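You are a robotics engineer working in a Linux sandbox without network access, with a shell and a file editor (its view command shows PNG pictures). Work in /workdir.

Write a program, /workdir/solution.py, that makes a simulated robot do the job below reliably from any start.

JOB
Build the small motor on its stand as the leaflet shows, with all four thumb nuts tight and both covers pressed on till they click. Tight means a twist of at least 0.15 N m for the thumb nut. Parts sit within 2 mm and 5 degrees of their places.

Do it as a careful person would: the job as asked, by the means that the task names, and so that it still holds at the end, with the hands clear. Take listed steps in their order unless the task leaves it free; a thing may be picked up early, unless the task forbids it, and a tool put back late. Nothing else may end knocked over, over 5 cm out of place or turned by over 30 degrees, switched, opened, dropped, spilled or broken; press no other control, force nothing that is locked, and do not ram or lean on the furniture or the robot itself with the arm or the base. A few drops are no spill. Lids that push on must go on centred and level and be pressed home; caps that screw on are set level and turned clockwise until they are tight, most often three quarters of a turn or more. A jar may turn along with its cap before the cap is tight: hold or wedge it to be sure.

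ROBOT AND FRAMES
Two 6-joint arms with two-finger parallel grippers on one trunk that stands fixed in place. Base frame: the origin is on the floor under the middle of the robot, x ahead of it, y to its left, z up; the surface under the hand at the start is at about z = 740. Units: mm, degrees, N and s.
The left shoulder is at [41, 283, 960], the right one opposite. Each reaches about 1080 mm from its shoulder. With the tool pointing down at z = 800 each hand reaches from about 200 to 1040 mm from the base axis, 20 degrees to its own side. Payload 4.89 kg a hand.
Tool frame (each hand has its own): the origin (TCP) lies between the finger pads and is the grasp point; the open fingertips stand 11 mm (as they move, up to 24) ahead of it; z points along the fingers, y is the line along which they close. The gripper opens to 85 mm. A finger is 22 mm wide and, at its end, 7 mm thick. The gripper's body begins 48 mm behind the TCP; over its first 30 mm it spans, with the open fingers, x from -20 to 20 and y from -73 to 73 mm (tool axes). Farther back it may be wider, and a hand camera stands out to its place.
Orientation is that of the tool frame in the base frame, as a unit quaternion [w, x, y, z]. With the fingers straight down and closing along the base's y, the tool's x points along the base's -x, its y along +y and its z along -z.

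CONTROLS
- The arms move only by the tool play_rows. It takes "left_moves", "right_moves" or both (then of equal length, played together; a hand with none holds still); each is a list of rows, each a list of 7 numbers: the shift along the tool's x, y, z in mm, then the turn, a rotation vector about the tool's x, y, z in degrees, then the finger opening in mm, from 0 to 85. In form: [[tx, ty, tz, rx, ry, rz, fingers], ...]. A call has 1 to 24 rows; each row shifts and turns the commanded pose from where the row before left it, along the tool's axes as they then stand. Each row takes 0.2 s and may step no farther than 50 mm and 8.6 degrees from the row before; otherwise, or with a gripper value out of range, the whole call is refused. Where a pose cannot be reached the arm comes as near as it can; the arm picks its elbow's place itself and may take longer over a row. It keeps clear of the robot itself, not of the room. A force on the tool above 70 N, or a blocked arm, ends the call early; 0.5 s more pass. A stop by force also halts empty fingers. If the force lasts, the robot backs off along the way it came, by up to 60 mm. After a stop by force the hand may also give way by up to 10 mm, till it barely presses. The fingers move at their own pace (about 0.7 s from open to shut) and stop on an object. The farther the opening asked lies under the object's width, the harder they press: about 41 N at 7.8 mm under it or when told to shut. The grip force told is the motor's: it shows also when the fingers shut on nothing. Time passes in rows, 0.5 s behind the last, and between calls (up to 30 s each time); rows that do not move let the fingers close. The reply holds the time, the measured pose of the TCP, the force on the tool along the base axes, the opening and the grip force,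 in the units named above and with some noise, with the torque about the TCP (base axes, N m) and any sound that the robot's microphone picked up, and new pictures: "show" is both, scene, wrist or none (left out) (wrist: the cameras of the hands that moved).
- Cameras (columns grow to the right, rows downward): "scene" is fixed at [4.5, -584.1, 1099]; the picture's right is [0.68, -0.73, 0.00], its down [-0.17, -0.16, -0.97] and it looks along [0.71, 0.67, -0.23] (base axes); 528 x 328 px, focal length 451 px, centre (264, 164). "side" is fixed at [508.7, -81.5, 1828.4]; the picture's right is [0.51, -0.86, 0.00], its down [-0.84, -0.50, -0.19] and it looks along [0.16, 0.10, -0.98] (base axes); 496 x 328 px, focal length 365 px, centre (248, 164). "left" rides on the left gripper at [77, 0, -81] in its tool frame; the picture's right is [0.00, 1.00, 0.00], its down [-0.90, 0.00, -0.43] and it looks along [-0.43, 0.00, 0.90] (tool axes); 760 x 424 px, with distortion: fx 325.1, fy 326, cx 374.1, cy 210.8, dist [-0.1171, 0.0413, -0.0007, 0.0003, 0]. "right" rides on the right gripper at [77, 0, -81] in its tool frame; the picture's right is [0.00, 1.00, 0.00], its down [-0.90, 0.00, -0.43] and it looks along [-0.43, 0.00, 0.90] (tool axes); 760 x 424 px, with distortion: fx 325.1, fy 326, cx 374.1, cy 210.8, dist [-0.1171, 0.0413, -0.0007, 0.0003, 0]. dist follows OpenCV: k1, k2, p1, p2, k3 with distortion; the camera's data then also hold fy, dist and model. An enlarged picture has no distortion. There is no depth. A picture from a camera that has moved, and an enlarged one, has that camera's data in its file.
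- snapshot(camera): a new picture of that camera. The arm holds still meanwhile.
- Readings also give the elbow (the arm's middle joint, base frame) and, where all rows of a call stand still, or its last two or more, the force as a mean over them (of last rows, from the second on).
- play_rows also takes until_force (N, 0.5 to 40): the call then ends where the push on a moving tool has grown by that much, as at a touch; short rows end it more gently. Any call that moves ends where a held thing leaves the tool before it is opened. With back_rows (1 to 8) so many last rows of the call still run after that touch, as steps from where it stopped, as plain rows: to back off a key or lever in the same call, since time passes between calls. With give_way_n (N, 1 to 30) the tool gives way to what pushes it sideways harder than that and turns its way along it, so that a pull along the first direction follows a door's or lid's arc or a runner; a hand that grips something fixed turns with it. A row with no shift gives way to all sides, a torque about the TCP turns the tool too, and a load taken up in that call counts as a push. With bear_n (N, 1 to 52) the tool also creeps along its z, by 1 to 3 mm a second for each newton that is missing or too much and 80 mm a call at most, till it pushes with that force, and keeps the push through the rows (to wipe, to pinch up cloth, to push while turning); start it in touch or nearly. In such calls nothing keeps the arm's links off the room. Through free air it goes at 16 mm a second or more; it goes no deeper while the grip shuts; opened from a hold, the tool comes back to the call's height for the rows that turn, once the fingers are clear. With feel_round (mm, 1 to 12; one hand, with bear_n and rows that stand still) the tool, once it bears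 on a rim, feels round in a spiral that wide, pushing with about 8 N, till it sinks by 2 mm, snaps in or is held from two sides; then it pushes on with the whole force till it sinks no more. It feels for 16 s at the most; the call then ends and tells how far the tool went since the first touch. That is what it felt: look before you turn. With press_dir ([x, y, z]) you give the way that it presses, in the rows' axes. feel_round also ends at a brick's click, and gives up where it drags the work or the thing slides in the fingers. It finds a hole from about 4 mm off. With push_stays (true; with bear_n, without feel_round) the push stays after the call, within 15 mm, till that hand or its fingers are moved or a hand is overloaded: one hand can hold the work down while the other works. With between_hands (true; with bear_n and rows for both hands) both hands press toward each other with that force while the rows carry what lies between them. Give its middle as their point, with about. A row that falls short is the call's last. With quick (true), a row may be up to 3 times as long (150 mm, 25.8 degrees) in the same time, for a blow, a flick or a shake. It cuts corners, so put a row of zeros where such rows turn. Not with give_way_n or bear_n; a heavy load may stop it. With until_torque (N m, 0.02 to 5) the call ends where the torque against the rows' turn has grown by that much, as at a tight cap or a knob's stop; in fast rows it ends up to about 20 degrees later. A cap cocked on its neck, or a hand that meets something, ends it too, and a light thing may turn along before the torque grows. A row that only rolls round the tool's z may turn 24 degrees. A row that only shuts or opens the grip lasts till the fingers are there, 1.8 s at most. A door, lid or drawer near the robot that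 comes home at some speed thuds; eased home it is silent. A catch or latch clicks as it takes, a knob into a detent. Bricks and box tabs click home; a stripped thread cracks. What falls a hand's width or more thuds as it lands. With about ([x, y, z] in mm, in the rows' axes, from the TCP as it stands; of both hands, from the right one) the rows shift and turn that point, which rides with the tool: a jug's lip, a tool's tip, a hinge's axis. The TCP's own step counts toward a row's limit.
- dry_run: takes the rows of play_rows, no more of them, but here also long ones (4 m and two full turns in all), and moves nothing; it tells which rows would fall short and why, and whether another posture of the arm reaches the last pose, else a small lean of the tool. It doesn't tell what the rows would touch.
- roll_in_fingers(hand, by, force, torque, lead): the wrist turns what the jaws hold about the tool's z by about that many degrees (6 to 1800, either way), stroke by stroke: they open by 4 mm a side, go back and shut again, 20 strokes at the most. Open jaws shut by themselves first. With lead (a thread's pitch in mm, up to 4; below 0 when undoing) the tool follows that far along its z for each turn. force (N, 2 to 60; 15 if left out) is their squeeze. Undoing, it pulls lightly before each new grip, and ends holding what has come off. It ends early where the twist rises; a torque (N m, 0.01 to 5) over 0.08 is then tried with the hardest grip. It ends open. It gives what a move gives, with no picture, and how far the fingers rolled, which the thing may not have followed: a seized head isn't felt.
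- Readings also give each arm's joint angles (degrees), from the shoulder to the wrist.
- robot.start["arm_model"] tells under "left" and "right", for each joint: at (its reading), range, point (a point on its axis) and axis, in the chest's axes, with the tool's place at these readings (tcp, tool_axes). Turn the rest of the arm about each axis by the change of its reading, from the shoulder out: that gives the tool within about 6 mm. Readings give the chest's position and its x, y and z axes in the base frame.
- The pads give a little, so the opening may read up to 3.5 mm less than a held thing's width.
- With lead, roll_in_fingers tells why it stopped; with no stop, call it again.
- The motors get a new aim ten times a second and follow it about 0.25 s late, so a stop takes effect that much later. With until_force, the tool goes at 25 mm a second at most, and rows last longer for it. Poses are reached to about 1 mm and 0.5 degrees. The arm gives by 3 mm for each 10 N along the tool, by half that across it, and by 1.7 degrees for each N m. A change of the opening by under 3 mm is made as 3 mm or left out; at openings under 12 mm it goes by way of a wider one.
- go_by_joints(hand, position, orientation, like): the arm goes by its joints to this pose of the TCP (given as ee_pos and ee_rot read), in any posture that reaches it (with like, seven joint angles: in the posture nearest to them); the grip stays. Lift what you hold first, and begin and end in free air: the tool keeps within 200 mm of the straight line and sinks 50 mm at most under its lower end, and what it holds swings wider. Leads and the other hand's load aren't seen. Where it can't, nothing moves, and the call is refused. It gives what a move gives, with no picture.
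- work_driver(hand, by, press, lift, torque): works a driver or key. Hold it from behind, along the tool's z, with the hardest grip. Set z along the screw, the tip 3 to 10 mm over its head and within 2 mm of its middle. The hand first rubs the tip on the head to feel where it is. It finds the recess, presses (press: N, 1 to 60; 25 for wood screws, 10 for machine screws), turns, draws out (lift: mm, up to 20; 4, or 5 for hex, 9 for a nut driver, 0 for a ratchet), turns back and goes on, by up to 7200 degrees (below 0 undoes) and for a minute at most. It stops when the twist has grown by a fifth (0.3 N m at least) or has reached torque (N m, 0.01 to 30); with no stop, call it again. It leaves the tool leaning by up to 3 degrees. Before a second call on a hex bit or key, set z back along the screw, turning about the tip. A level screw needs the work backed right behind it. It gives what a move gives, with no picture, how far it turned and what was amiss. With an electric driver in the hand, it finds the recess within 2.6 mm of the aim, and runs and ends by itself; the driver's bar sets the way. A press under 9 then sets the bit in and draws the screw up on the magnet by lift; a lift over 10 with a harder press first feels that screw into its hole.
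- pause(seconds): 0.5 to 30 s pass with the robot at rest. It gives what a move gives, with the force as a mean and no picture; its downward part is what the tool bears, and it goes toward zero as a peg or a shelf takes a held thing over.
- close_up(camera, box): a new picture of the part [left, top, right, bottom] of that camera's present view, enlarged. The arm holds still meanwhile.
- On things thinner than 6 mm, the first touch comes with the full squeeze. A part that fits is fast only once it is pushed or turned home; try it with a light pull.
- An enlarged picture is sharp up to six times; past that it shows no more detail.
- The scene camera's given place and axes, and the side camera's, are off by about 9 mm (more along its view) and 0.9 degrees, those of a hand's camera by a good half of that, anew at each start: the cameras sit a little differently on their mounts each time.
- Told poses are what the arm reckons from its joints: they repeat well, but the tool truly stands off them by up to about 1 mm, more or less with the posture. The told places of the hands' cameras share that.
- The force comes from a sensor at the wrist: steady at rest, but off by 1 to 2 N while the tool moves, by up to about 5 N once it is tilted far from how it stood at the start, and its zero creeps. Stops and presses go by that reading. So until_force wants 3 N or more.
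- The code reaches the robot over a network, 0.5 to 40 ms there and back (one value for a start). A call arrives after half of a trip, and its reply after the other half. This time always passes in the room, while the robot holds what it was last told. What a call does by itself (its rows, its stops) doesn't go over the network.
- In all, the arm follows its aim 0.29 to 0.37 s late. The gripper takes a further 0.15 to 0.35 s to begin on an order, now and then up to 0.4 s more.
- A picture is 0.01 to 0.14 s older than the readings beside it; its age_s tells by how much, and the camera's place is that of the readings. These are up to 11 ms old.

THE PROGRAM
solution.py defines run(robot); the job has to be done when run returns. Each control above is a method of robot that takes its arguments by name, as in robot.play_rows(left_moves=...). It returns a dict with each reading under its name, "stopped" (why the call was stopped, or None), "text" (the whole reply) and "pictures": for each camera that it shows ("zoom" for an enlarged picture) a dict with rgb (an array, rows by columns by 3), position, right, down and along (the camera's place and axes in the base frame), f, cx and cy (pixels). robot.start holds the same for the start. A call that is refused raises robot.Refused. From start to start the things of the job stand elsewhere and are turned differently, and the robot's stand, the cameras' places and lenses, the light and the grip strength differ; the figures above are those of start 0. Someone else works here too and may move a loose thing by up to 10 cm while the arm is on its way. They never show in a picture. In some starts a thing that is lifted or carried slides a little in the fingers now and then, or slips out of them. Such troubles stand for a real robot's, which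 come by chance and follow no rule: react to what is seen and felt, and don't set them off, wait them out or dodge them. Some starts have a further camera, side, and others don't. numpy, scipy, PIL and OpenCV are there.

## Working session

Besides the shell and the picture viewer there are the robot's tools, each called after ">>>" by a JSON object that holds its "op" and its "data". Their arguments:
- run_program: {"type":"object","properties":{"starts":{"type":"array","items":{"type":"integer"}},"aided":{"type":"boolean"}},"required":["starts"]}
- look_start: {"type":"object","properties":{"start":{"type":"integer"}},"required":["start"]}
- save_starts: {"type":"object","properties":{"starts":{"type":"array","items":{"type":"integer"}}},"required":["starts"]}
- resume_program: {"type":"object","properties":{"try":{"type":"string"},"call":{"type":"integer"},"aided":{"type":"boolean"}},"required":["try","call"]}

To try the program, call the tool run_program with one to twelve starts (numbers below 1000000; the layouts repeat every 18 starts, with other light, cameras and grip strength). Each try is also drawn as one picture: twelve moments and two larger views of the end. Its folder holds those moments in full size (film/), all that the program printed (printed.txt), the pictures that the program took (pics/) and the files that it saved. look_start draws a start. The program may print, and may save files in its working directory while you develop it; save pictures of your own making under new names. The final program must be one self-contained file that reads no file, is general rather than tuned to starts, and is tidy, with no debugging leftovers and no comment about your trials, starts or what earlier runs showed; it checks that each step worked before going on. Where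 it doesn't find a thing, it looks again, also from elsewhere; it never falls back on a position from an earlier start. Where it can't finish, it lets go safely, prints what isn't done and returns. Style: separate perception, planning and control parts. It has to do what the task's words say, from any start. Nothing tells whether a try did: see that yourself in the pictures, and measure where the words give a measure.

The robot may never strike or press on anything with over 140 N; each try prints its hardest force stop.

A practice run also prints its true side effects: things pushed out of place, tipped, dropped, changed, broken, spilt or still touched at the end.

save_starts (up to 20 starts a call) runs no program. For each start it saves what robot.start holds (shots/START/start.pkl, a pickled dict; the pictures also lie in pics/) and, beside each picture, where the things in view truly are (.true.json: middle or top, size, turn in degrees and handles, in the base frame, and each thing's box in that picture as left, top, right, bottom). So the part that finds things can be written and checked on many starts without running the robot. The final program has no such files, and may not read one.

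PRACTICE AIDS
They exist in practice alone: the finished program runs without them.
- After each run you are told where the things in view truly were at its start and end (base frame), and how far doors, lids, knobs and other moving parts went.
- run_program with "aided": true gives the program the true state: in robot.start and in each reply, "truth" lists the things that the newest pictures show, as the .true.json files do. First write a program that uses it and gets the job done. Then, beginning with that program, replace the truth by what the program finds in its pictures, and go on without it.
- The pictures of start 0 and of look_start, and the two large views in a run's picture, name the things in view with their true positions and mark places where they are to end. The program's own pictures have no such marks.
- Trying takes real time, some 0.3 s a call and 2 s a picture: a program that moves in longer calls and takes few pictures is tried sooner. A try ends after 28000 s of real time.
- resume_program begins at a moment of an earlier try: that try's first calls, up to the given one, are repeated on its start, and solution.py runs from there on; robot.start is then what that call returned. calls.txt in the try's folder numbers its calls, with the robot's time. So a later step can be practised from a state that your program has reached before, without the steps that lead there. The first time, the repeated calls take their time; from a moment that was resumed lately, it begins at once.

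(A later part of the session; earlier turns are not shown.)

```bash
cd /workdir; cat dev/src/36_fallen.py dev/src/40_planning.py
```

```text
# =================================================================================================
# Perception: parts that have fallen
# =================================================================================================

def landing(view, pixel, things, height):
    """The point on a pixel's ray that is so high above the bench, or above what stands on it."""
    points = view.pose.p + unit(view.rays(pixel)) * np.arange(60.0, 1200.0)[:, None]
    room = np.min([shape.distance(pose.local(points - UP * height)) for shape, pose in things], axis=0)
    return points[np.argmax((room < 0) | (points[:, 2] < TABLE_Z + height))]


def odd_pixels(view, things):
    """Marks what is neither the bench nor one of the known things."""
    colours, light = colour_map(view), colour_offsets(view)[2]
    solids = sorted(((solid, pose) for shape, pose in things for solid in shape.solids),
                    key=lambda thing: thing[1].apply(thing[0].hull())[:, 2].max())
    covered = np.zeros(colours.shape, np.uint8)
    for number, (solid, pose) in enumerate(solids, 2):
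        paint(covered, view, pose.apply(solid.hull()), 1, int(2 * view.scale(pose.p)) + 1)
        if any(solid is other for other in PLAIN):
            top = frame(solid.half_x - 3, solid.half_y - 3, solid.high, solid.at, solid.corner, 8)[:, :3]
            paint(covered, view, pose.apply(top), number, 1)
    odd = (covered == 0) & (colours != MAT) & (bench_top(colours) > 0)
    for number in np.unique(covered[covered > 1]):
        face = covered == number
        odd |= face & (np.isin(colours, (GOLD, RED, GREEN, BLUE)) | (abs(light - np.median(light[face])) > 0.8))
    return odd & (colours != UNKNOWN)


def strays(view, things, kind):
    """The middles of the odd blobs in a picture that may be a part of this kind, the likeliest first."""
    scale = view.focal[0] / (view.pose.p[2] - TABLE_Z)
    odd, colours = odd_pixels(view, things).astype(np.uint8), colour_map(view)
    for operation, size in ((cv2.MORPH_OPEN, 2.0), (cv2.MORPH_CLOSE, 3.0), (cv2.MORPH_OPEN, 4.0)):
        odd = cv2.morphologyEx(odd, operation, cv2.getStructuringElement(cv2.MORPH_ELLIPSE, (int(size * scale) + 1,) * 2))
    _, labels, stats, centres = cv2.connectedComponentsWithStats(odd)
    found = []
    for number, centre in enumerate(centres[1:], 1):
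        size = np.sqrt(stats[number, cv2.CC_STAT_AREA]) / view.scale(view.on_level(centre, TABLE_Z)) / kind.bulk
        share = np.isin(colours[labels == number], kind.patches[0][1]).mean()
        if 0.4 < size < 1.9 and (share > 0.04 or kind is WHEEL):
            found.append((abs(np.log(size)) - share, landing(view, centre, things, 0.35 * kind.bulk)))
    return [middle for _, middle in sorted(found, key=lambda f: f[0])]


def lies(kind):
    """The ways in which a part may come to rest, as turns from upright; upside down looks much like upright."""
    if kind.period:
        return [turn(), turn(x=90), turn(y=90)]
    return [turn(y=tilt) for tilt in ((0, 124, 180) if kind is WHEEL else (0, 90))]


def sweep(view, shape, pose, shifts, step):
    """How well a shape's edges match the picture with its pose shifted by each of the shifts."""
    across = np.linalg.svd((pose.p - view.pose.p)[None])[2][1:]
    cells, back = np.unique(np.round(shifts @ across.T / step), axis=0, return_inverse=True)
    points, normals = edges_in_view(view, shape, pose)
    if len(points) < 12:
        return np.zeros(len(shifts))
    poses = [pose.shifted(step * cell @ across) for cell in cells]
    return edge_scores(view, points, normals, poses, 0.55 * step)[back.ravel()]


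def rough_poses(views, kind, middle, step):
    """For each lie, the poses round a point whose edges match all views best."""
    reach = 9 + kind.bulk / 4
    grid = np.mgrid[-reach:reach:0.7 * step, -reach:reach:0.7 * step, -13:13:0.7 * step].reshape(3, -1).T
    shifts, swing = grid[np.linalg.norm(grid, axis=1) < reach], 110 * step / np.hypot(kind.radius, kind.height / 2)
    for lie in lies(kind):
        span, found = kind.period or 360.0 * (abs(lie[2, 2]) < 0.9), []
        for yaw in np.linspace(0, span, int(span / swing) + 1, endpoint=False):
            pose = kind.around(middle, turn(z=yaw) @ lie)
            scores = sum(sweep(view, kind.shape, pose, shifts, step) for view in views)
            scores[kind.lowest(pose) + shifts[:, 2] < TABLE_Z - 2 - step / 2] = 0
            found.append((scores.max(), pose.shifted(shifts[scores.argmax()])))
        scores = np.array([score for score, _ in found])
        peaks = np.flatnonzero((scores >= np.roll(scores, 1)) & (scores >= np.roll(scores, -1)))
        yield from (found[k][1] for k in peaks[np.argsort(-scores[peaks])[:2]] if scores[k] > 0)


def fit_freely(views, kind, guess, step):
    """Refines a part's place and lie."""
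    middle = Pose(guess.apply(kind.middle))
    fit = fit_edges(lambda x: [(v, v.pose, kind.shape, middle.nudged(x) @ middle.inverse() @ guess) for v in views],
                    (3, 3, 3, 8, 8, 8), np.geomspace(1.5 * step, 0.6, 6))
    fit.pose = middle.nudged(fit.values) @ middle.inverse() @ guess
    return fit


def look_alikes(kind, pose):
    """The poses in which the part takes up about the same room as in this one."""
    turns = Rotation.create_group("O").as_matrix() if kind.period else [turn(), turn(x=180)]
    return [kind.around(pose.apply(kind.middle), pose.R @ R) for R in turns
            if np.abs(np.abs(R) @ kind.size - kind.size).max() < 3 and (R[:, 0].sum() > 0 or not kind.period)]


def marks_match(views, kind, pose):
    """How well the part's marks show where this pose puts them, up to 1; 0.4 if none would show."""
    matches = []
    for view, (points, normal, dark) in itertools.product(views, MARKS.get(kind, [])):
        points = pose.apply(points)
        facing = unit(view.pose.p - points.mean(0)) @ pose.R @ normal
        if facing > 0.2 and unhidden(view, points[::9], view.screens, 0.0).mean() > 0.8:
            tones = read_pixels(view.tones(0.45 * view.scale(pose.p)), view.project(points))
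            matches.append(max((tones[~dark].mean(0) - tones[dark].mean(0)) * dark.std() / (tones.std(0) + 0.05)))
    return np.mean(matches) if matches else 0.4


def fit_fallen(views, kind, middle):
    """How a part lies near a point, from views of it from several sides; None if there is nothing to fit."""
    step = np.clip(kind.bulk / 10, 1.3, 3.0)
    fits = [fit_freely(views, kind, pose, step) for pose in rough_poses(views, kind, middle, step)]
    for fit in sorted(fits, key=lambda f: -f.support)[:2]:
        fits += [fit_freely(views, kind, pose, step / 2) for pose in look_alikes(kind, fit.pose)]
    return max(fits, key=lambda f: f.support + 0.7 * marks_match(views, kind, f.pose), default=None)

# =================================================================================================
# Planning: where the parts go, what the arms reach, and how to hold a part
# =================================================================================================

@dataclass(eq=False)
class Seat:
    """A part's place in the stand's frame."""
    kind: Kind
    at: tuple
    entry: float  # how far above its place the part first meets the motor
    rest: float = 0.0  # how far above its place the fingers leave it
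    firm: bool = True  # whether it is lowered till it bears; a push on the terminal box tips the loose shield
    pushes: tuple = (4.0, 8.0, 14.0)  # the forces tried in turn where it catches
    slack: float = 2.2  # how far short of its rest it may stay
    depth: float = np.inf  # how far below its top there is room for the fingertips
    yaw: float = 0.0

    def pose(self, stand, yaw=0.0):
        return stand @ upright(self.at, self.yaw + yaw)


CROSSWISE = [RODS[k] for k in (0, 2, 1, 3)]
SEATS = [Seat(BLOCK, (BOX_X, -14.3, -3.5), 12.3, 1.5, False, (3.0, 5.0), depth=11.0, yaw=-90.0),
         Seat(CAPACITOR, (BOX_X, 11.5, -3.5), 12.3, 1.5, False, (3.0, 5.0), depth=12.0, yaw=-90.0),
         Seat(LID, (BOX_X, 0, 0.5), 10.0, 4.5, False, (3.0,), slack=5.0, yaw=-90.0),
         Seat(BEARING, (0, 0, 0), 7.5, 3.8, False, slack=1.5, depth=5.0),
         Seat(STATOR, (0, 0, 0), 3.0, slack=1.3),
         Seat(ROTOR, (0, 0, -30), 42.0),
         Seat(BEARING, (0, 0, 64.3), 38.0),
         Seat(SHIELD, (0, 0, 60.6), 32.5, pushes=(4.0, 6.0)),
         *[Seat(SLEEVE, (*at, 71.6), 24.5) for at in CROSSWISE],
         *[Seat(NUT, (*at, 83.6), 12.5, 4.4) for at in CROSSWISE],
         Seat(WHEEL, (0, 0, 84.5), 18.0),
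         Seat(COVER, (0, 0, 71.6), 12.5, 2.5)]

SIDES = {"left": 1.0, "right": -1.0}
UPPER_ARM, FOREARM, WRIST_OFFSET, WRIST_LINK, WRIST_TO_TCP = 425.0, 392.0, 134.0, 100.0, 242.0


def arm_posture(side, tool):
    """For a tool pose: the reach to spare, the wrist's roll, and points along the forearm and wrist."""
    sign = SIDES[side]
    shoulder = vec(60, 420 * sign, 960)
    wrist = tool.p - WRIST_TO_TCP * tool.R[:, 2]
    d = wrist - shoulder
    bearing = np.arctan2(d[1], d[0]) + sign * np.arcsin(min(WRIST_OFFSET / np.hypot(d[0], d[1]), 1))
    left = vec(-np.sin(bearing), np.cos(bearing), 0)
    link = unit(np.cross(tool.R[:, 2], left))
    bend = wrist - WRIST_LINK * link
    end = bend + sign * WRIST_OFFSET * left
    span = np.linalg.norm(end - shoulder)
    along = (end - shoulder) / span
    foot = (span ** 2 + UPPER_ARM ** 2 - FOREARM ** 2) / (2 * span)
    elbow = shoulder + foot * along + np.sqrt(max(UPPER_ARM ** 2 - foot ** 2, 0)) * np.cross(along, left)
    roll = np.degrees(np.arctan2(-link @ tool.R[:, 1], -link @ tool.R[:, 0]))
    knots = [elbow, end, bend, wrist, tool.p - 150 * tool.R[:, 2]]
    links = np.vstack([np.linspace(a, b, n) for a, b, n in zip(knots, knots[1:], (12, 5, 4, 4))])
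    return UPPER_ARM + FOREARM - span, roll, links


def reaches(side, tool, spare=6.0):
    margin, roll, _ = arm_posture(side, tool)
    return margin >= spare and abs(roll) <= 166


@functools.lru_cache(None)
def hand_points(opening):
    """Points over the outside of the hand, in the tool frame."""
    points = []
    for k, solid in enumerate(hand_solids(opening)):
        spacing = 5.5 if k < 6 else 10.0
        for z in np.linspace(solid.low, solid.high, int((solid.high - solid.low) / (1.8 * spacing)) + 2):
            if isinstance(solid, Tube):
                points.append(ring(solid.radius, z)[::4, :3])
            else:
                points += [frame(solid.half_x, solid.half_y, z, solid.at, spacing=spacing)[:, :3], solid.hull()]
    return np.unique(np.vstack(points).round(1), axis=0)


def clearance(side, tool, opening, obstacles, enough=25.0):
    """The least distance from the hand and the arm to the obstacles."""
    points, links = hand_points(round(opening)), arm_posture(side, tool)[2]
    hand = tool.apply(points)
    least = min(enough, hand[points[:, 2] < -12, 2].min() - TABLE_Z - 3, links[:, 2].min() - TABLE_Z - 58)
    for shape, pose in obstacles:
        least = min(least, shape.distance(pose.local(links)).min() - 55)
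        if shape.distance(pose.local(tool.p - 45 * tool.R[:, 2])) < 125 + least:
            least = min(least, shape.distance(pose.local(hand)).min())
    return least


def way(side, a, b, count):
    """Tool poses from a to b, turning the way round that the wrist's range allows."""
    yaws = [hand_yaw(pose.R) for pose in (a, b)]
    leans = [turn(z=-yaw) @ pose.R for yaw, pose in zip(yaws, (a, b))]
    swing = wrap(yaws[1] - yaws[0])
    roll = arm_posture(side, b)[1] - arm_posture(side, a)[1]
    swing += 360 * round((roll - swing) / 360)
    tip = turn_vector(leans[1] @ leans[0].T)
    count = count(np.hypot(abs(swing) + np.linalg.norm(tip) / 2, np.linalg.norm(tip))) if callable(count) else count
    return [Pose(a.p + s * (b.p - a.p), turn(z=yaws[0] + s * swing) @ turn(*(s * tip)) @ leans[0])
            for s in np.arange(1, count + 1) / count]


def passable(side, a, b, opening, obstacles):
    """Whether the hand can go straight from one pose to another."""
    return all(reaches(side, pose, 1.0) and clearance(side, pose, opening, obstacles, 6.0) > 5
               for pose in way(side, a, b, 8)[:-1])


def row_between(a, b):
    """The row that takes the tool from pose a to pose b."""
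    return np.concatenate([a.local(b.p), turn_vector(a.R.T @ b.R)]).round(4)


CARRY_Z = 900.0  # a carried part's foot passes above all that stands on the bench
HOVER_Z = 928.0  # and so do an empty hand's tips, with its TCP at this height


@dataclass
class Grip:
    """A way to hold a part: the part's pose in the tool frame, and its width between the pads."""
    side: str
    lean: float
    held: Pose
    width: float
    depth: float
    kind: Kind = None
    play: float = 14.0  # how much wider than the part the fingers open on their way to it

    @property
    def opening(self):
        return min(self.width + self.play, 85.0)

    @property
    def pivot(self):
        """How far ahead of the TCP the middle of the pads' hold lies."""
        return fingertip(self.width) - self.depth / 2

    def tool(self, part_pose):
        return part_pose @ self.held.inverse()

    def aloft(self, part_pose):
        """The tool's pose with the part lifted for carrying."""
        lowest = self.kind.lowest(part_pose) if self.kind else part_pose.p[2]
        return self.tool(part_pose.raised(max(CARRY_Z - lowest, 12.0)))


def make_grip(side, top, depth, width, yaw=0.0, lean=0.0, aside=0.0):
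    """A grip from above on a thing as high as top, the hand turned by yaw against it and shifted aside."""
    R, offset = hand_down(yaw, lean), min(6.0, lean / 3) + aside
    height = top - depth + (11 - offset) * np.sin(np.radians(lean))
    return Grip(side, lean, Pose(UP * height - R @ vec(offset, 0, fingertip(width)), R).inverse(), width, depth)


def grips_on(kind, side, lean, depth):
    for yaw in (0, 90, 180, 270) if kind.period else (0,):
        width = kind.widths[0 if yaw % 180 or not kind.period else 1]
        for aside in (0.0, -4.0, 4.0) if kind in (BLOCK, CAPACITOR) else (0.0,):
            grip = make_grip(side, kind.height, min(depth, kind.depth), width, yaw, lean, aside)
            yield replace(grip, kind=kind), abs(aside) / 2 + (width - min(kind.widths)) / 4 * (kind is LID)


LEANS = (0.0, 4.0, 8.0, 14.0, 22.0, 30.0, 36.0, 44.0)
ANY_YAW = np.arange(-165, 166, 15)


def stance_cost(grip, part_pose, obstacles, opening, least=2.0):
    """How awkward it is to hold a part at this pose, coming from above; None if it can't be done."""
    low, high = grip.tool(part_pose), grip.aloft(part_pose)
    if not (reaches(grip.side, low) and reaches(grip.side, high, 3.0)):
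        return None
    room = clearance(grip.side, low, opening, obstacles)
    if room >= least:
        room = min(room, clearance(grip.side, high, opening, obstacles) + 10)
    if room < least:
        return None
    return 60 / (room + 1) + abs(hand_yaw(low.R)) / 45 + 30 / (arm_posture(grip.side, low)[0] + 5)


def best_stance(grip, part_pose, yaws, obstacles, opening):
    """Of the part's pose turned by each of the yaws, the least awkward: (cost, pose), or None."""
    best, poses = None, [part_pose.nudged(vec(0, 0, 0, 0, 0, yaw)) for yaw in yaws]
    for pose in sorted(poses, key=lambda p: abs(hand_yaw(grip.tool(p).R))):
        if best is None or abs(hand_yaw(grip.tool(pose).R)) / 45 + 2.3 < best[0]:
            cost = stance_cost(grip, pose, obstacles, opening)
            if cost is not None and (best is None or cost < best[0]):
                best = (cost, pose)
    return best


@dataclass
class Plan:
    """One hand takes a part from source to goal; a round part counts as turned so as to suit the grip."""
    part: Part
    grip: Grip
    source: Pose
    goal: Pose
    cost: float


def plan_carry(part, goal, goal_yaws, obstacles, depth=np.inf, leans=LEANS):
    """The best way for one hand to take a part to the goal, turned by one of goal_yaws; None if there is none."""
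    best, source_yaws = None, (0.0,) if part.kind.period else ANY_YAW - part.pose.yaw
    for lean, side in itertools.product(leans, SIDES):
        if best is not None and lean / 2 + 4.6 > best.cost:
            break
        for grip, penalty in grips_on(part.kind, side, lean, depth):
            end = best_stance(grip, goal, goal_yaws, obstacles, min(grip.width + 8, 85))
            start = end and best_stance(grip, part.pose, source_yaws, obstacles, grip.opening)
            if start:
                cost = start[0] + end[0] + lean / 2 + penalty
                if (best is None or cost < best.cost) and passable(side, grip.aloft(start[1]), grip.aloft(end[1]),
                                                                   grip.width, obstacles):
                    best = Plan(part, grip, start[1], end[1], cost)
    return best


def plan_fitting(part, seat, stand, obstacles, leans=LEANS):
    yaws = np.arange(0, 360, seat.kind.period) if seat.kind.period else ANY_YAW
    return plan_carry(part, seat.pose(stand).raised(seat.rest), yaws, obstacles, seat.depth, leans)


def free_spots(radius, near, stand, obstacles, count=6):
    """Places on the bench with room for a part of this radius and for the fingers round it, the handiest first."""
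    points = np.array([stand.apply((x, y, 8 - STAND_HEIGHT)) for x in range(-170, 81, 10)
                       for y in range(-380, 381, 10)])
    room = np.min([shape.distance(pose.local(points + UP * z)) for shape, pose in obstacles for z in (0, 45)], 0)
    room -= radius
    merit = np.minimum(room, 70) - np.linalg.norm((points - near)[:, :2], axis=1) / 6
    spots = []
    for k in np.argsort(-merit):
        if room[k] > 25 and len(spots) < count and all(np.linalg.norm(points[k] - spot) > 55 for spot in spots):
            spots.append(points[k])
    return [vec(*spot[:2], TABLE_Z) for spot in spots]


def plan_relay(part, seat, stand, obstacles):
    """A way to bring a part to a place on the bench from which an upright hand can fit it; or None."""
    best = None
    for spot in free_spots(part.kind.radius, vec(680, 0, TABLE_Z), stand, obstacles):
        first = plan_carry(part, upright(spot), ANY_YAW[1::2], obstacles)
        second = first and plan_fitting(Part(part.kind, first.goal), seat, stand, obstacles, LEANS[:4])
        if second:
            first.cost += second.cost
            if best is not None:
                return min(best, first, key=lambda plan: plan.cost)
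            best = first
    return best


def plan_press(top, sides, obstacles):
    """The grip of shut fingers on a top face, and the face's pose turned to suit it; None if out of reach."""
    for lean, side in itertools.product(LEANS[:4], sides):
        grip = make_grip(side, 0.0, 0.0, 0.0, 0.0, lean)
        stance = best_stance(grip, top, ANY_YAW, obstacles, 0.0)
        if stance:
            return grip, stance[1]
    return None


LID_POINT, RIM_POINT = vec(BOX_X, 0, 28.5), vec(18, 0, 7.5)


def lid_press_pose(stand, yaw, lean):
    """The wide-open hand with one fingertip on the lid and the other on the far rim of the bearing's seat."""
    span = RIM_POINT - LID_POINT
    R = turn(y=np.degrees(np.arctan2(-span[2], span[0]))) @ hand_down(yaw, lean)
    lift = 11 * abs(np.sin(np.radians(lean)))
    return stand @ Pose(LID_POINT + 45.5 * unit(span) + UP * lift - R[:, 2] * fingertip(85.0), R)


def plan_lid_press(stand, sides):
    """(side, yaw, lean) for that press, or None."""
    for lean, side, way_round in itertools.product((0.0, 4.0, 8.0), sides, (-1, 1)):
        yaw, tip = 90 * way_round * SIDES[side], -lean * way_round
        tool = lid_press_pose(stand, yaw, tip)
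        if reaches(side, tool, 8.0) and reaches(side, tool.raised(HOVER_Z - tool.p[2]), -25.0):
            return side, yaw, tip
    return None


@dataclass
class Stroke:
    """One clockwise swing of the hand about a nut's axis."""
    grip: Grip
    first: float
    last: float

    def pace(self, step):
        """The degrees a row; only a mere roll may go fast."""
        return min(step, 8.4 if self.grip.lean else 24.0)

    def swings(self, angle, step):
        """An angle in swings that each fit into one call."""
        longest = min(self.first - self.last - 4, 23.5 * self.pace(step))
        return [min(longest, angle - done) for done in np.arange(0, angle - 1, longest)]

    def rows(self, angle, step):
        """Rows that swing the hand clockwise by an angle."""
        count = int(np.ceil(abs(angle) / self.pace(step)))
        return [row_between(*(self.grip.tool(upright((0, 0, 0), yaw)) for yaw in (0.0, -angle / count)))] * count


def plan_stroke(axis, sides, obstacles):
    """The longest swing about a seated nut; far from the robot the hand has to lean and swings less far."""
    best, best_merit = None, 0.0
    for lean, side in itertools.product((0.0, 5.0, 9.0, 14.0, 20.0), sides):
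        grip = make_grip(side, NUT.height, 7.5, NUT.widths[0], 0.0, lean)
        yaws = np.arange(162, -163, -9) - arm_posture(side, grip.tool(upright(axis)))[1]
        tools = [grip.tool(upright(axis, yaw)) for yaw in yaws]
        free = [reaches(side, tool, 4.0) and clearance(side, tool, grip.width + 9, obstacles) > 1.5 for tool in tools]
        for (run,) in ndimage.find_objects(ndimage.label(free)[0]):
            stroke = Stroke(grip, yaws[run.start], yaws[run.stop - 1])
            if stroke.first - stroke.last - 3 * lean > best_merit:
                best, best_merit = stroke, stroke.first - stroke.last - 3 * lean
        if best_merit > 200:
            break
    return best
```

```bash
cd /workdir; cat dev/src/45_rescue.py dev/src/50_control.py
```

```text
# =================================================================================================
# Planning: parts that have fallen or are hard to get at
# =================================================================================================

def plan_view(side, point, bearings, obstacles):
    """A pose of the open hand from which its camera sees a point slantwise, along one of these bearings."""
    hand = Shape([], hand_solids(85.0)[:9])
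    for bearing, distance, aside in itertools.product(bearings, (200.0, 150.0), (0, 75, -75, 45, -45)):
        eye = point - turn(z=bearing) @ (distance, 0, 0)
        R = hand_down(bearing + aside)
        tool = Pose((*(eye - R @ CAMERA_MOUNT.p)[:2], max(HOVER_Z, point[2] + 130)), R)
        if abs(bearing + aside) < 125 and reaches(side, tool, 10) and clearance(side, tool, 85, obstacles) > 12:
            sight = np.linspace(point + UP * 4, tool.apply(CAMERA_MOUNT.p), 80)[3:-8]
            if all(shape.distance(pose.local(sight)).min() > 4 for shape, pose in obstacles + [(hand, tool)]):
                return tool
    return None


def pinches(kind, pose):
    """(the hand's yaw, the width, a point between the pads) for each way to take a part as it lies."""
    axis = pose.R[:, 2]
    if pose.tilt < 40:
        widths, height = (kind.widths[0], kind.widths[-1], np.inf), kind.height - kind.depth / 2.5
    else:
        widths, height = np.where([1, 1, kind is not WHEEL], kind.size, np.inf), WAISTS.get(kind, kind.height / 2)
    if kind.period:
        lines = zip(pose.R.T, widths)
    elif abs(axis[2]) > 0.93:
        lines = [(turn(z=yaw)[:, 1], widths[0]) for yaw in range(0, 180, 20)]
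    else:
        lines = [(unit(np.cross(axis, UP)), widths[0]), (axis, widths[2])]
    for (across, width), flip in itertools.product(lines, (1, -1)):
        if abs(across[2]) < 0.4 and width < 83:
            point = pose.apply(kind.middle if abs(across @ axis) > 0.7 else UP * height)
            yield np.degrees(np.arctan2(-flip * across[0], flip * across[1])), float(width), point


def lowest_of_hand(tool, opening):
    return tool.apply(hand_points(round(opening)))[:, 2].min()


PAD_SPOTS = [(0, 10), (0, 6), (4, 6), (4, 3.5), (6, 3), (6, 1.5)]  # toward the pad's lower side, and behind its tip


def leaning_grip(side, kind, pose, pinch, lean):
    """The deepest grip on a part with the hand leant so far that keeps the pads off the ground; or None."""
    (yaw, width, point), R = pinch, hand_down(pinch[0], lean)
    for aside, depth in PAD_SPOTS:
        tool = Pose(point - R @ vec(np.sign(lean) * aside, 0, fingertip(width) - depth), R)
        if (lowest_of_hand(tool, width) > kind.lowest(pose) + 1.6
                and kind.shape.distance(pose.local(tool.apply(hand_points(round(width + 4))))).min() > 1):
            return Grip(side, lean, tool.inverse() @ pose, width, 2 * depth, kind)
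    return None


def laid(grip, R, spot):
    """The pose in which a held part, turned by R, is let go over a spot: as low as it and the fingers can go."""
    pose = grip.kind.around(spot, R)
    return pose.raised(spot[2] - min(grip.kind.lowest(pose), lowest_of_hand(grip.tool(pose), grip.width) - 1.5))


def swings(kind, pose, yaw):
    """(cost, angle): how far the hand may swing a part toward upright; one that is nearly so falls on its foot."""
    forward, across = (turn(z=yaw).T @ pose.R[:, 2])[:2]
    angle = np.degrees(np.arctan2(forward, pose.R[2, 2]))
    if abs(across) > 0.4 or pose.tilt < 8:
        return []
    if abs(angle) > 145:
        return [(0.0, angle - 90 * np.sign(angle)), (0.0, angle - 270 * np.sign(angle))]
    left = 0.0 if kind in (ROTOR, STATOR, SHIELD) else 0.45 * np.degrees(np.arctan2(min(kind.size[:2]), kind.height))
    return [(0.0, angle)] + [(left / 8, angle - np.sign(angle) * left)] * (0 < left < abs(angle))


def rescue_grips(part, obstacles, swung):
    """(cost, grip, the part's axes at the end) for the grips that can take a part, and perhaps swing it up."""
    kind, options = part.kind, []
    poses = look_alikes(kind, part.pose) if kind in EITHER_WAY_UP and part.pose.tilt > 60 else [part.pose]
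    for pose, side in itertools.product(poses, SIDES):
        for pinch, lean in itertools.product(pinches(kind, pose), (-56, -48, -40, -30, -20, -10, 0, 10, 20, 30, 42)):
            angles = [(cost, angle) for cost, angle in (swings(kind, pose, pinch[0]) if swung else [(0.0, 0.0)])
                      if -57 < lean + angle < 44]
            grip = angles and reaches(side, Pose(pinch[2], hand_down(pinch[0], lean)), -10) and leaning_grip(
                side, kind, pose, pinch, lean)
            for cost, angle in angles if grip else ():
                R = hand_down(0, lean + angle) @ grip.held.R
                drop = kind.lowest(laid(grip, R, np.zeros(3)))
                cost += drop + (lean ** 2 + (lean + angle) ** 2) / 900 - grip.depth / 6
                options += [(cost, grip, pose, R), (cost + 3, replace(grip, play=7.0), pose, R)]
    for cost, grip, pose, R in sorted(options, key=lambda option: option[0]):
        stance = stance_cost(grip, pose, obstacles, grip.opening, least=1.0)
        if stance is not None:
            yield cost + stance / 3, grip, pose, R


def plan_laying(grip, R, start, stand, obstacles, suits=lambda goal: True):
    """Where and how turned to lay down a held part that comes from the start; None if there is no room."""
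    kind = grip.kind
    radius = kind.radius if R[2, 2] > 0.8 else np.hypot(kind.radius, kind.height / 2)
    for spot in free_spots(radius, (start.p + (stand.p[0] - 150, start.p[1], 0)) / 2, stand, obstacles, 12):
        goals = [laid(grip, turn(z=yaw) @ R, spot) for yaw in ANY_YAW[1::2]]
        costs = [stance_cost(grip, goal, obstacles, min(grip.width + 8, 85), least=4.0) for goal in goals]
        for _, k in sorted((cost, k) for k, cost in enumerate(costs) if cost is not None):
            if passable(grip.side, grip.aloft(start), grip.aloft(goals[k]), grip.width, obstacles) and suits(goals[k]):
                return goals[k]
    return None


def plan_rescue(part, stand, obstacles):
    """A move that stands a part upright at a free place, or else lays it so that the next move can."""
    def suits(goal):
        return goal.tilt < 40 or any(rescue_grips(Part(part.kind, goal), obstacles, True))

    for swung in (True, False):
        for cost, grip, source, R in sorted(itertools.islice(rescue_grips(part, obstacles, swung), 12),
                                            key=lambda option: option[0])[:4]:
            goal = plan_laying(grip, R, source, stand, obstacles, suits)
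            if goal:
                return Plan(part, grip, source, goal, cost)
    return None

# =================================================================================================
# Control: one arm with its gripper and camera
# =================================================================================================

STILL = np.zeros(6)


class Trouble(Exception):
    """A step went wrong in a way that may be put right."""


class Stuck(Exception):
    """The job can't go on."""


@dataclass
class Load:
    """A part in the fingers."""
    kind: Kind
    grip: Grip
    source: Pose  # where it was taken from
    gripped: Pose  # its pose in the tool frame when it was gripped, or when it last slid
    support: float  # how well its edges matched the picture then


class Arm:
    def __init__(self, robot, side):
        self.robot, self.side = robot, side
        self.lens = robot.start["pictures"][side]
        self.mount = Pose()  # the camera's true pose against its told one
        self.bias = np.zeros(3)  # the TCP as the camera's data tell it, against the arm's reading
        self.stand = None  # the stand as this arm sees it
        self.load = None
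        self.snaps = 0  # how many snaps were heard
        self.chance = np.random.default_rng(0)
        self.take(robot.start)
        self.opening = min(self.width, 85.0)
        self.view(self.lens)

    def take(self, reply):
        w, x, y, z = reply[f"{self.side}_ee_rot"]
        self.reading = Pose(reply[f"{self.side}_ee_pos"], Rotation.from_quat([x, y, z, w]).as_matrix())
        self.force = vec(*reply[f"{self.side}_ft_force"])
        self.torque = vec(*reply[f"{self.side}_wrist_torque"])
        self.width = reply[f"{self.side}_width"]
        self.snaps += any(sound in reply["text"].partition("heard:")[2] for sound in ("snap", "click"))
        return reply

    @property
    def tool(self):
        return self.reading.shifted(self.bias)

    def above(self, tool):
        return self.tool.p[2] - tool.p[2]

    # ---- moving

    def play(self, rows, **options):
        """Plays rows of shift, turn and perhaps opening; returns why they were stopped, or None."""
        for first in range(0, len(rows), 24):
            moves = [[float(v) for v in (*row, self.opening)[:7]] for row in rows[first:first + 24]]
            stopped = self.take(self.robot.play_rows(**{f"{self.side}_moves": moves}, **options))["stopped"]
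            if self.load and (self.width < self.load.grip.width - 6 or "left the tool" in (stopped or "")):
                self.load = None
                raise Trouble("it slipped out of the fingers")
            if stopped:
                return stopped
        return None

    def wait(self, rows=2, **options):
        return self.play([STILL] * rows, **options)

    def move(self, *targets, step=45.0, rest=1, **options):
        """Moves the tool through free air straight from target to target, by at most step mm a row."""
        here, rows = self.tool, []
        for target in targets:
            distance = np.linalg.norm(target.p - here.p)
            for pose in way(self.side, here, target, lambda swing: int(max(distance / step, swing / 8.4)) + 1):
                rows.append(row_between(here, pose))
                here = pose
        stopped = self.play(rows + [STILL] * rest, **options)
        if stopped and np.linalg.norm(self.tool.p - here.p) > 2.5:
            raise Trouble("something was in the way")

    def shift(self, shift, step=45.0, **options):
        """Shifts the commanded pose along the base axes, whatever the tool bears against."""
        count = int(np.linalg.norm(shift) / step) + 1
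        return self.play([np.concatenate([self.tool.R.T @ shift / count, np.zeros(3)])] * count, **options)

    def descend(self, target, clear):
        """Goes down to a target, and feels its way over the last so many mm."""
        if self.above(target) > clear + 10:
            self.move(target.raised(clear), step=30, rest=0)
        self.move(target, step=5, until_force=8)

    def rise(self):
        if self.tool.p[2] < HOVER_Z - 3:
            self.shift(UP * (HOVER_Z - self.tool.p[2]), 30)

    def settle(self, target, within=0.35, tries=6):
        """The joints move in small steps, so the tool is nudged until it happens to stand close enough."""
        for k in range(tries):
            miss = target.p - self.tool.p
            twist = turn_vector(self.tool.R.T @ target.R)
            if np.linalg.norm(miss) > 6 or np.linalg.norm(twist) > 4:
                raise Trouble("the arm doesn't get there")
            if np.hypot(*miss[:2]) < within and abs(miss[2]) < 1.0 and np.linalg.norm(twist) < 0.4:
                return
            gain, dither = (1.0, 0.0) if k == 0 else (0.6, 0.06)
            twist = gain * twist + dither * self.chance.normal(size=3)
            self.play([np.concatenate([gain * self.tool.R.T @ miss, twist])])

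    def set_opening(self, opening, rest=0):
        self.opening, self.load = float(np.clip(opening, 0, 85)), None
        self.wait(1 + rest)

    # ---- working by feel

    def lower(self, distance, step, force):
        """Goes straight down; returns whether it met something with that force."""
        return self.shift(-UP * distance, step, until_force=force) is not None

    def slide_home(self, tool, seat, feel_round):
        """Lowers the load from over its seat's entry, pushing a little harder where it catches; is it home?"""
        forces = list(seat.pushes)
        floor = seat.rest - (5 if seat.firm else 0)
        for height, step in ((max(seat.entry - 3, floor), 1.5), (seat.rest + 3, 4.0), (floor, 1.5)):
            while self.above(tool) > height + 0.8 and self.lower(self.above(tool) - height, step, forces[0]):
                note("   touch", forces[0], self.tool.p - tool.p, self.force)
                if self.above(tool) < seat.rest + seat.slack:
                    return self.above(tool) > seat.rest - 3
                if len(forces) > 1:
                    forces.pop(0)
                elif feel_round:
                    feel_round = False
                    self.wait(3, bear_n=8, feel_round=3, press_dir=[float(v) for v in -self.tool.R[2]])
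                    note("   felt round", self.tool.p - tool.p, self.force)
                else:
                    return False
            note("   stage", height, self.tool.p - tool.p, self.force)
        return not seat.firm and self.above(tool) < seat.rest + seat.slack

    def press(self, limit, through=None):
        """Presses straight down, harder step by step, till something snaps or the push has reached the limit.

        Where two fingertips bear apart, the hand rolls so that their push goes through the given point.
        """
        free_force, free_torque, snaps, steps = self.force, self.torque, self.snaps, [STILL]
        R = self.tool.R
        self.lower(18, 1.5, 4)
        for _ in range(16):
            force, torque = self.force - free_force, self.torque - free_torque
            note("   press", force, torque, self.tool.p, self.snaps - snaps)
            if self.snaps > snaps or force[2] > limit - 2:
                break
            push = UP * min(max(force[2], 0) + 11, limit)
            roll = 0.0 if through is None else 1.6 * (torque - np.cross(through - self.tool.p, push) / 1000) @ R[:, 0]
            steps.append(vec(*R.T @ ((force - push) * (0.12, 0.12, 0.36)), np.clip(roll, -2, 2), 0, 0))
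            self.play(steps[-1:])
        lowest = self.tool
        self.play([-np.sum(steps, 0) / 3] * 3)
        return lowest

    def screw(self, stroke, angle, step, twist):
        """Turns a nut clockwise with a light grip, swing by swing; returns whether it withstood so many N m."""
        shut, wide = stroke.grip.width - 3.5, self.opening
        for swing in stroke.swings(angle, step):
            free = self.torque[2]
            self.set_opening(shut)
            if abs(self.width - stroke.grip.width) > 3:
                self.set_opening(wide)
                raise Trouble("the fingers missed it")
            stopped = self.play(stroke.rows(swing, step), until_torque=twist)
            note("   swing", swing, "yaw", hand_yaw(self.tool.R), stopped and stopped[:14], self.force, self.torque, self.width)
            if stopped:
                firm = any(self.twist_on(stroke) - free > 0.8 * twist for _ in range(6))
                self.set_opening(wide)
                return firm
            self.opening = wide
            self.play([STILL] + stroke.rows(-swing, 24.0))
        return False

    def twist_on(self, stroke):
        """Turns a little farther and tells the twist that then stays."""
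        self.play(stroke.rows(3.0, 3.0))
        note("   on", self.force, self.torque)
        return self.torque[2]

    # ---- looking

    def view(self, picture):
        view = View(picture, self.mount)
        view.tool = view.told @ CAMERA_MOUNT.inverse()
        view.screens = [(Shape([], hand_solids(self.width)[:8]), view.tool)]
        self.bias = view.tool.p - self.reading.p
        return view

    def snapshot(self):
        return self.view(self.robot.snapshot(camera=self.side)["pictures"][self.side])

    def close_up(self, box):
        return self.view(self.robot.close_up(camera=self.side, box=[int(v) for v in box])["pictures"]["zoom"])

    def overview(self):
        return self.close_up((140, 0, 620, 268))

    def look_at(self, points, margin=6.0):
        """An enlarged picture that shows these points and so many mm around them."""
        view = View(self.lens)
        view.pose = self.tool @ CAMERA_MOUNT @ self.mount
        pixels, size = view.project(points), vec(*view.rgb.shape[1::-1])
        low, high = pixels.min(0), pixels.max(0)
        share = np.clip(((high - low + 2 * margin * view.scale(np.mean(points, 0))) / size).max(), 1 / 5.5, 0.95)
        corner = np.clip((low + high - share * size) / 2, 0, size - share * size)
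        return self.close_up([*corner, *(corner + share * size)])
```

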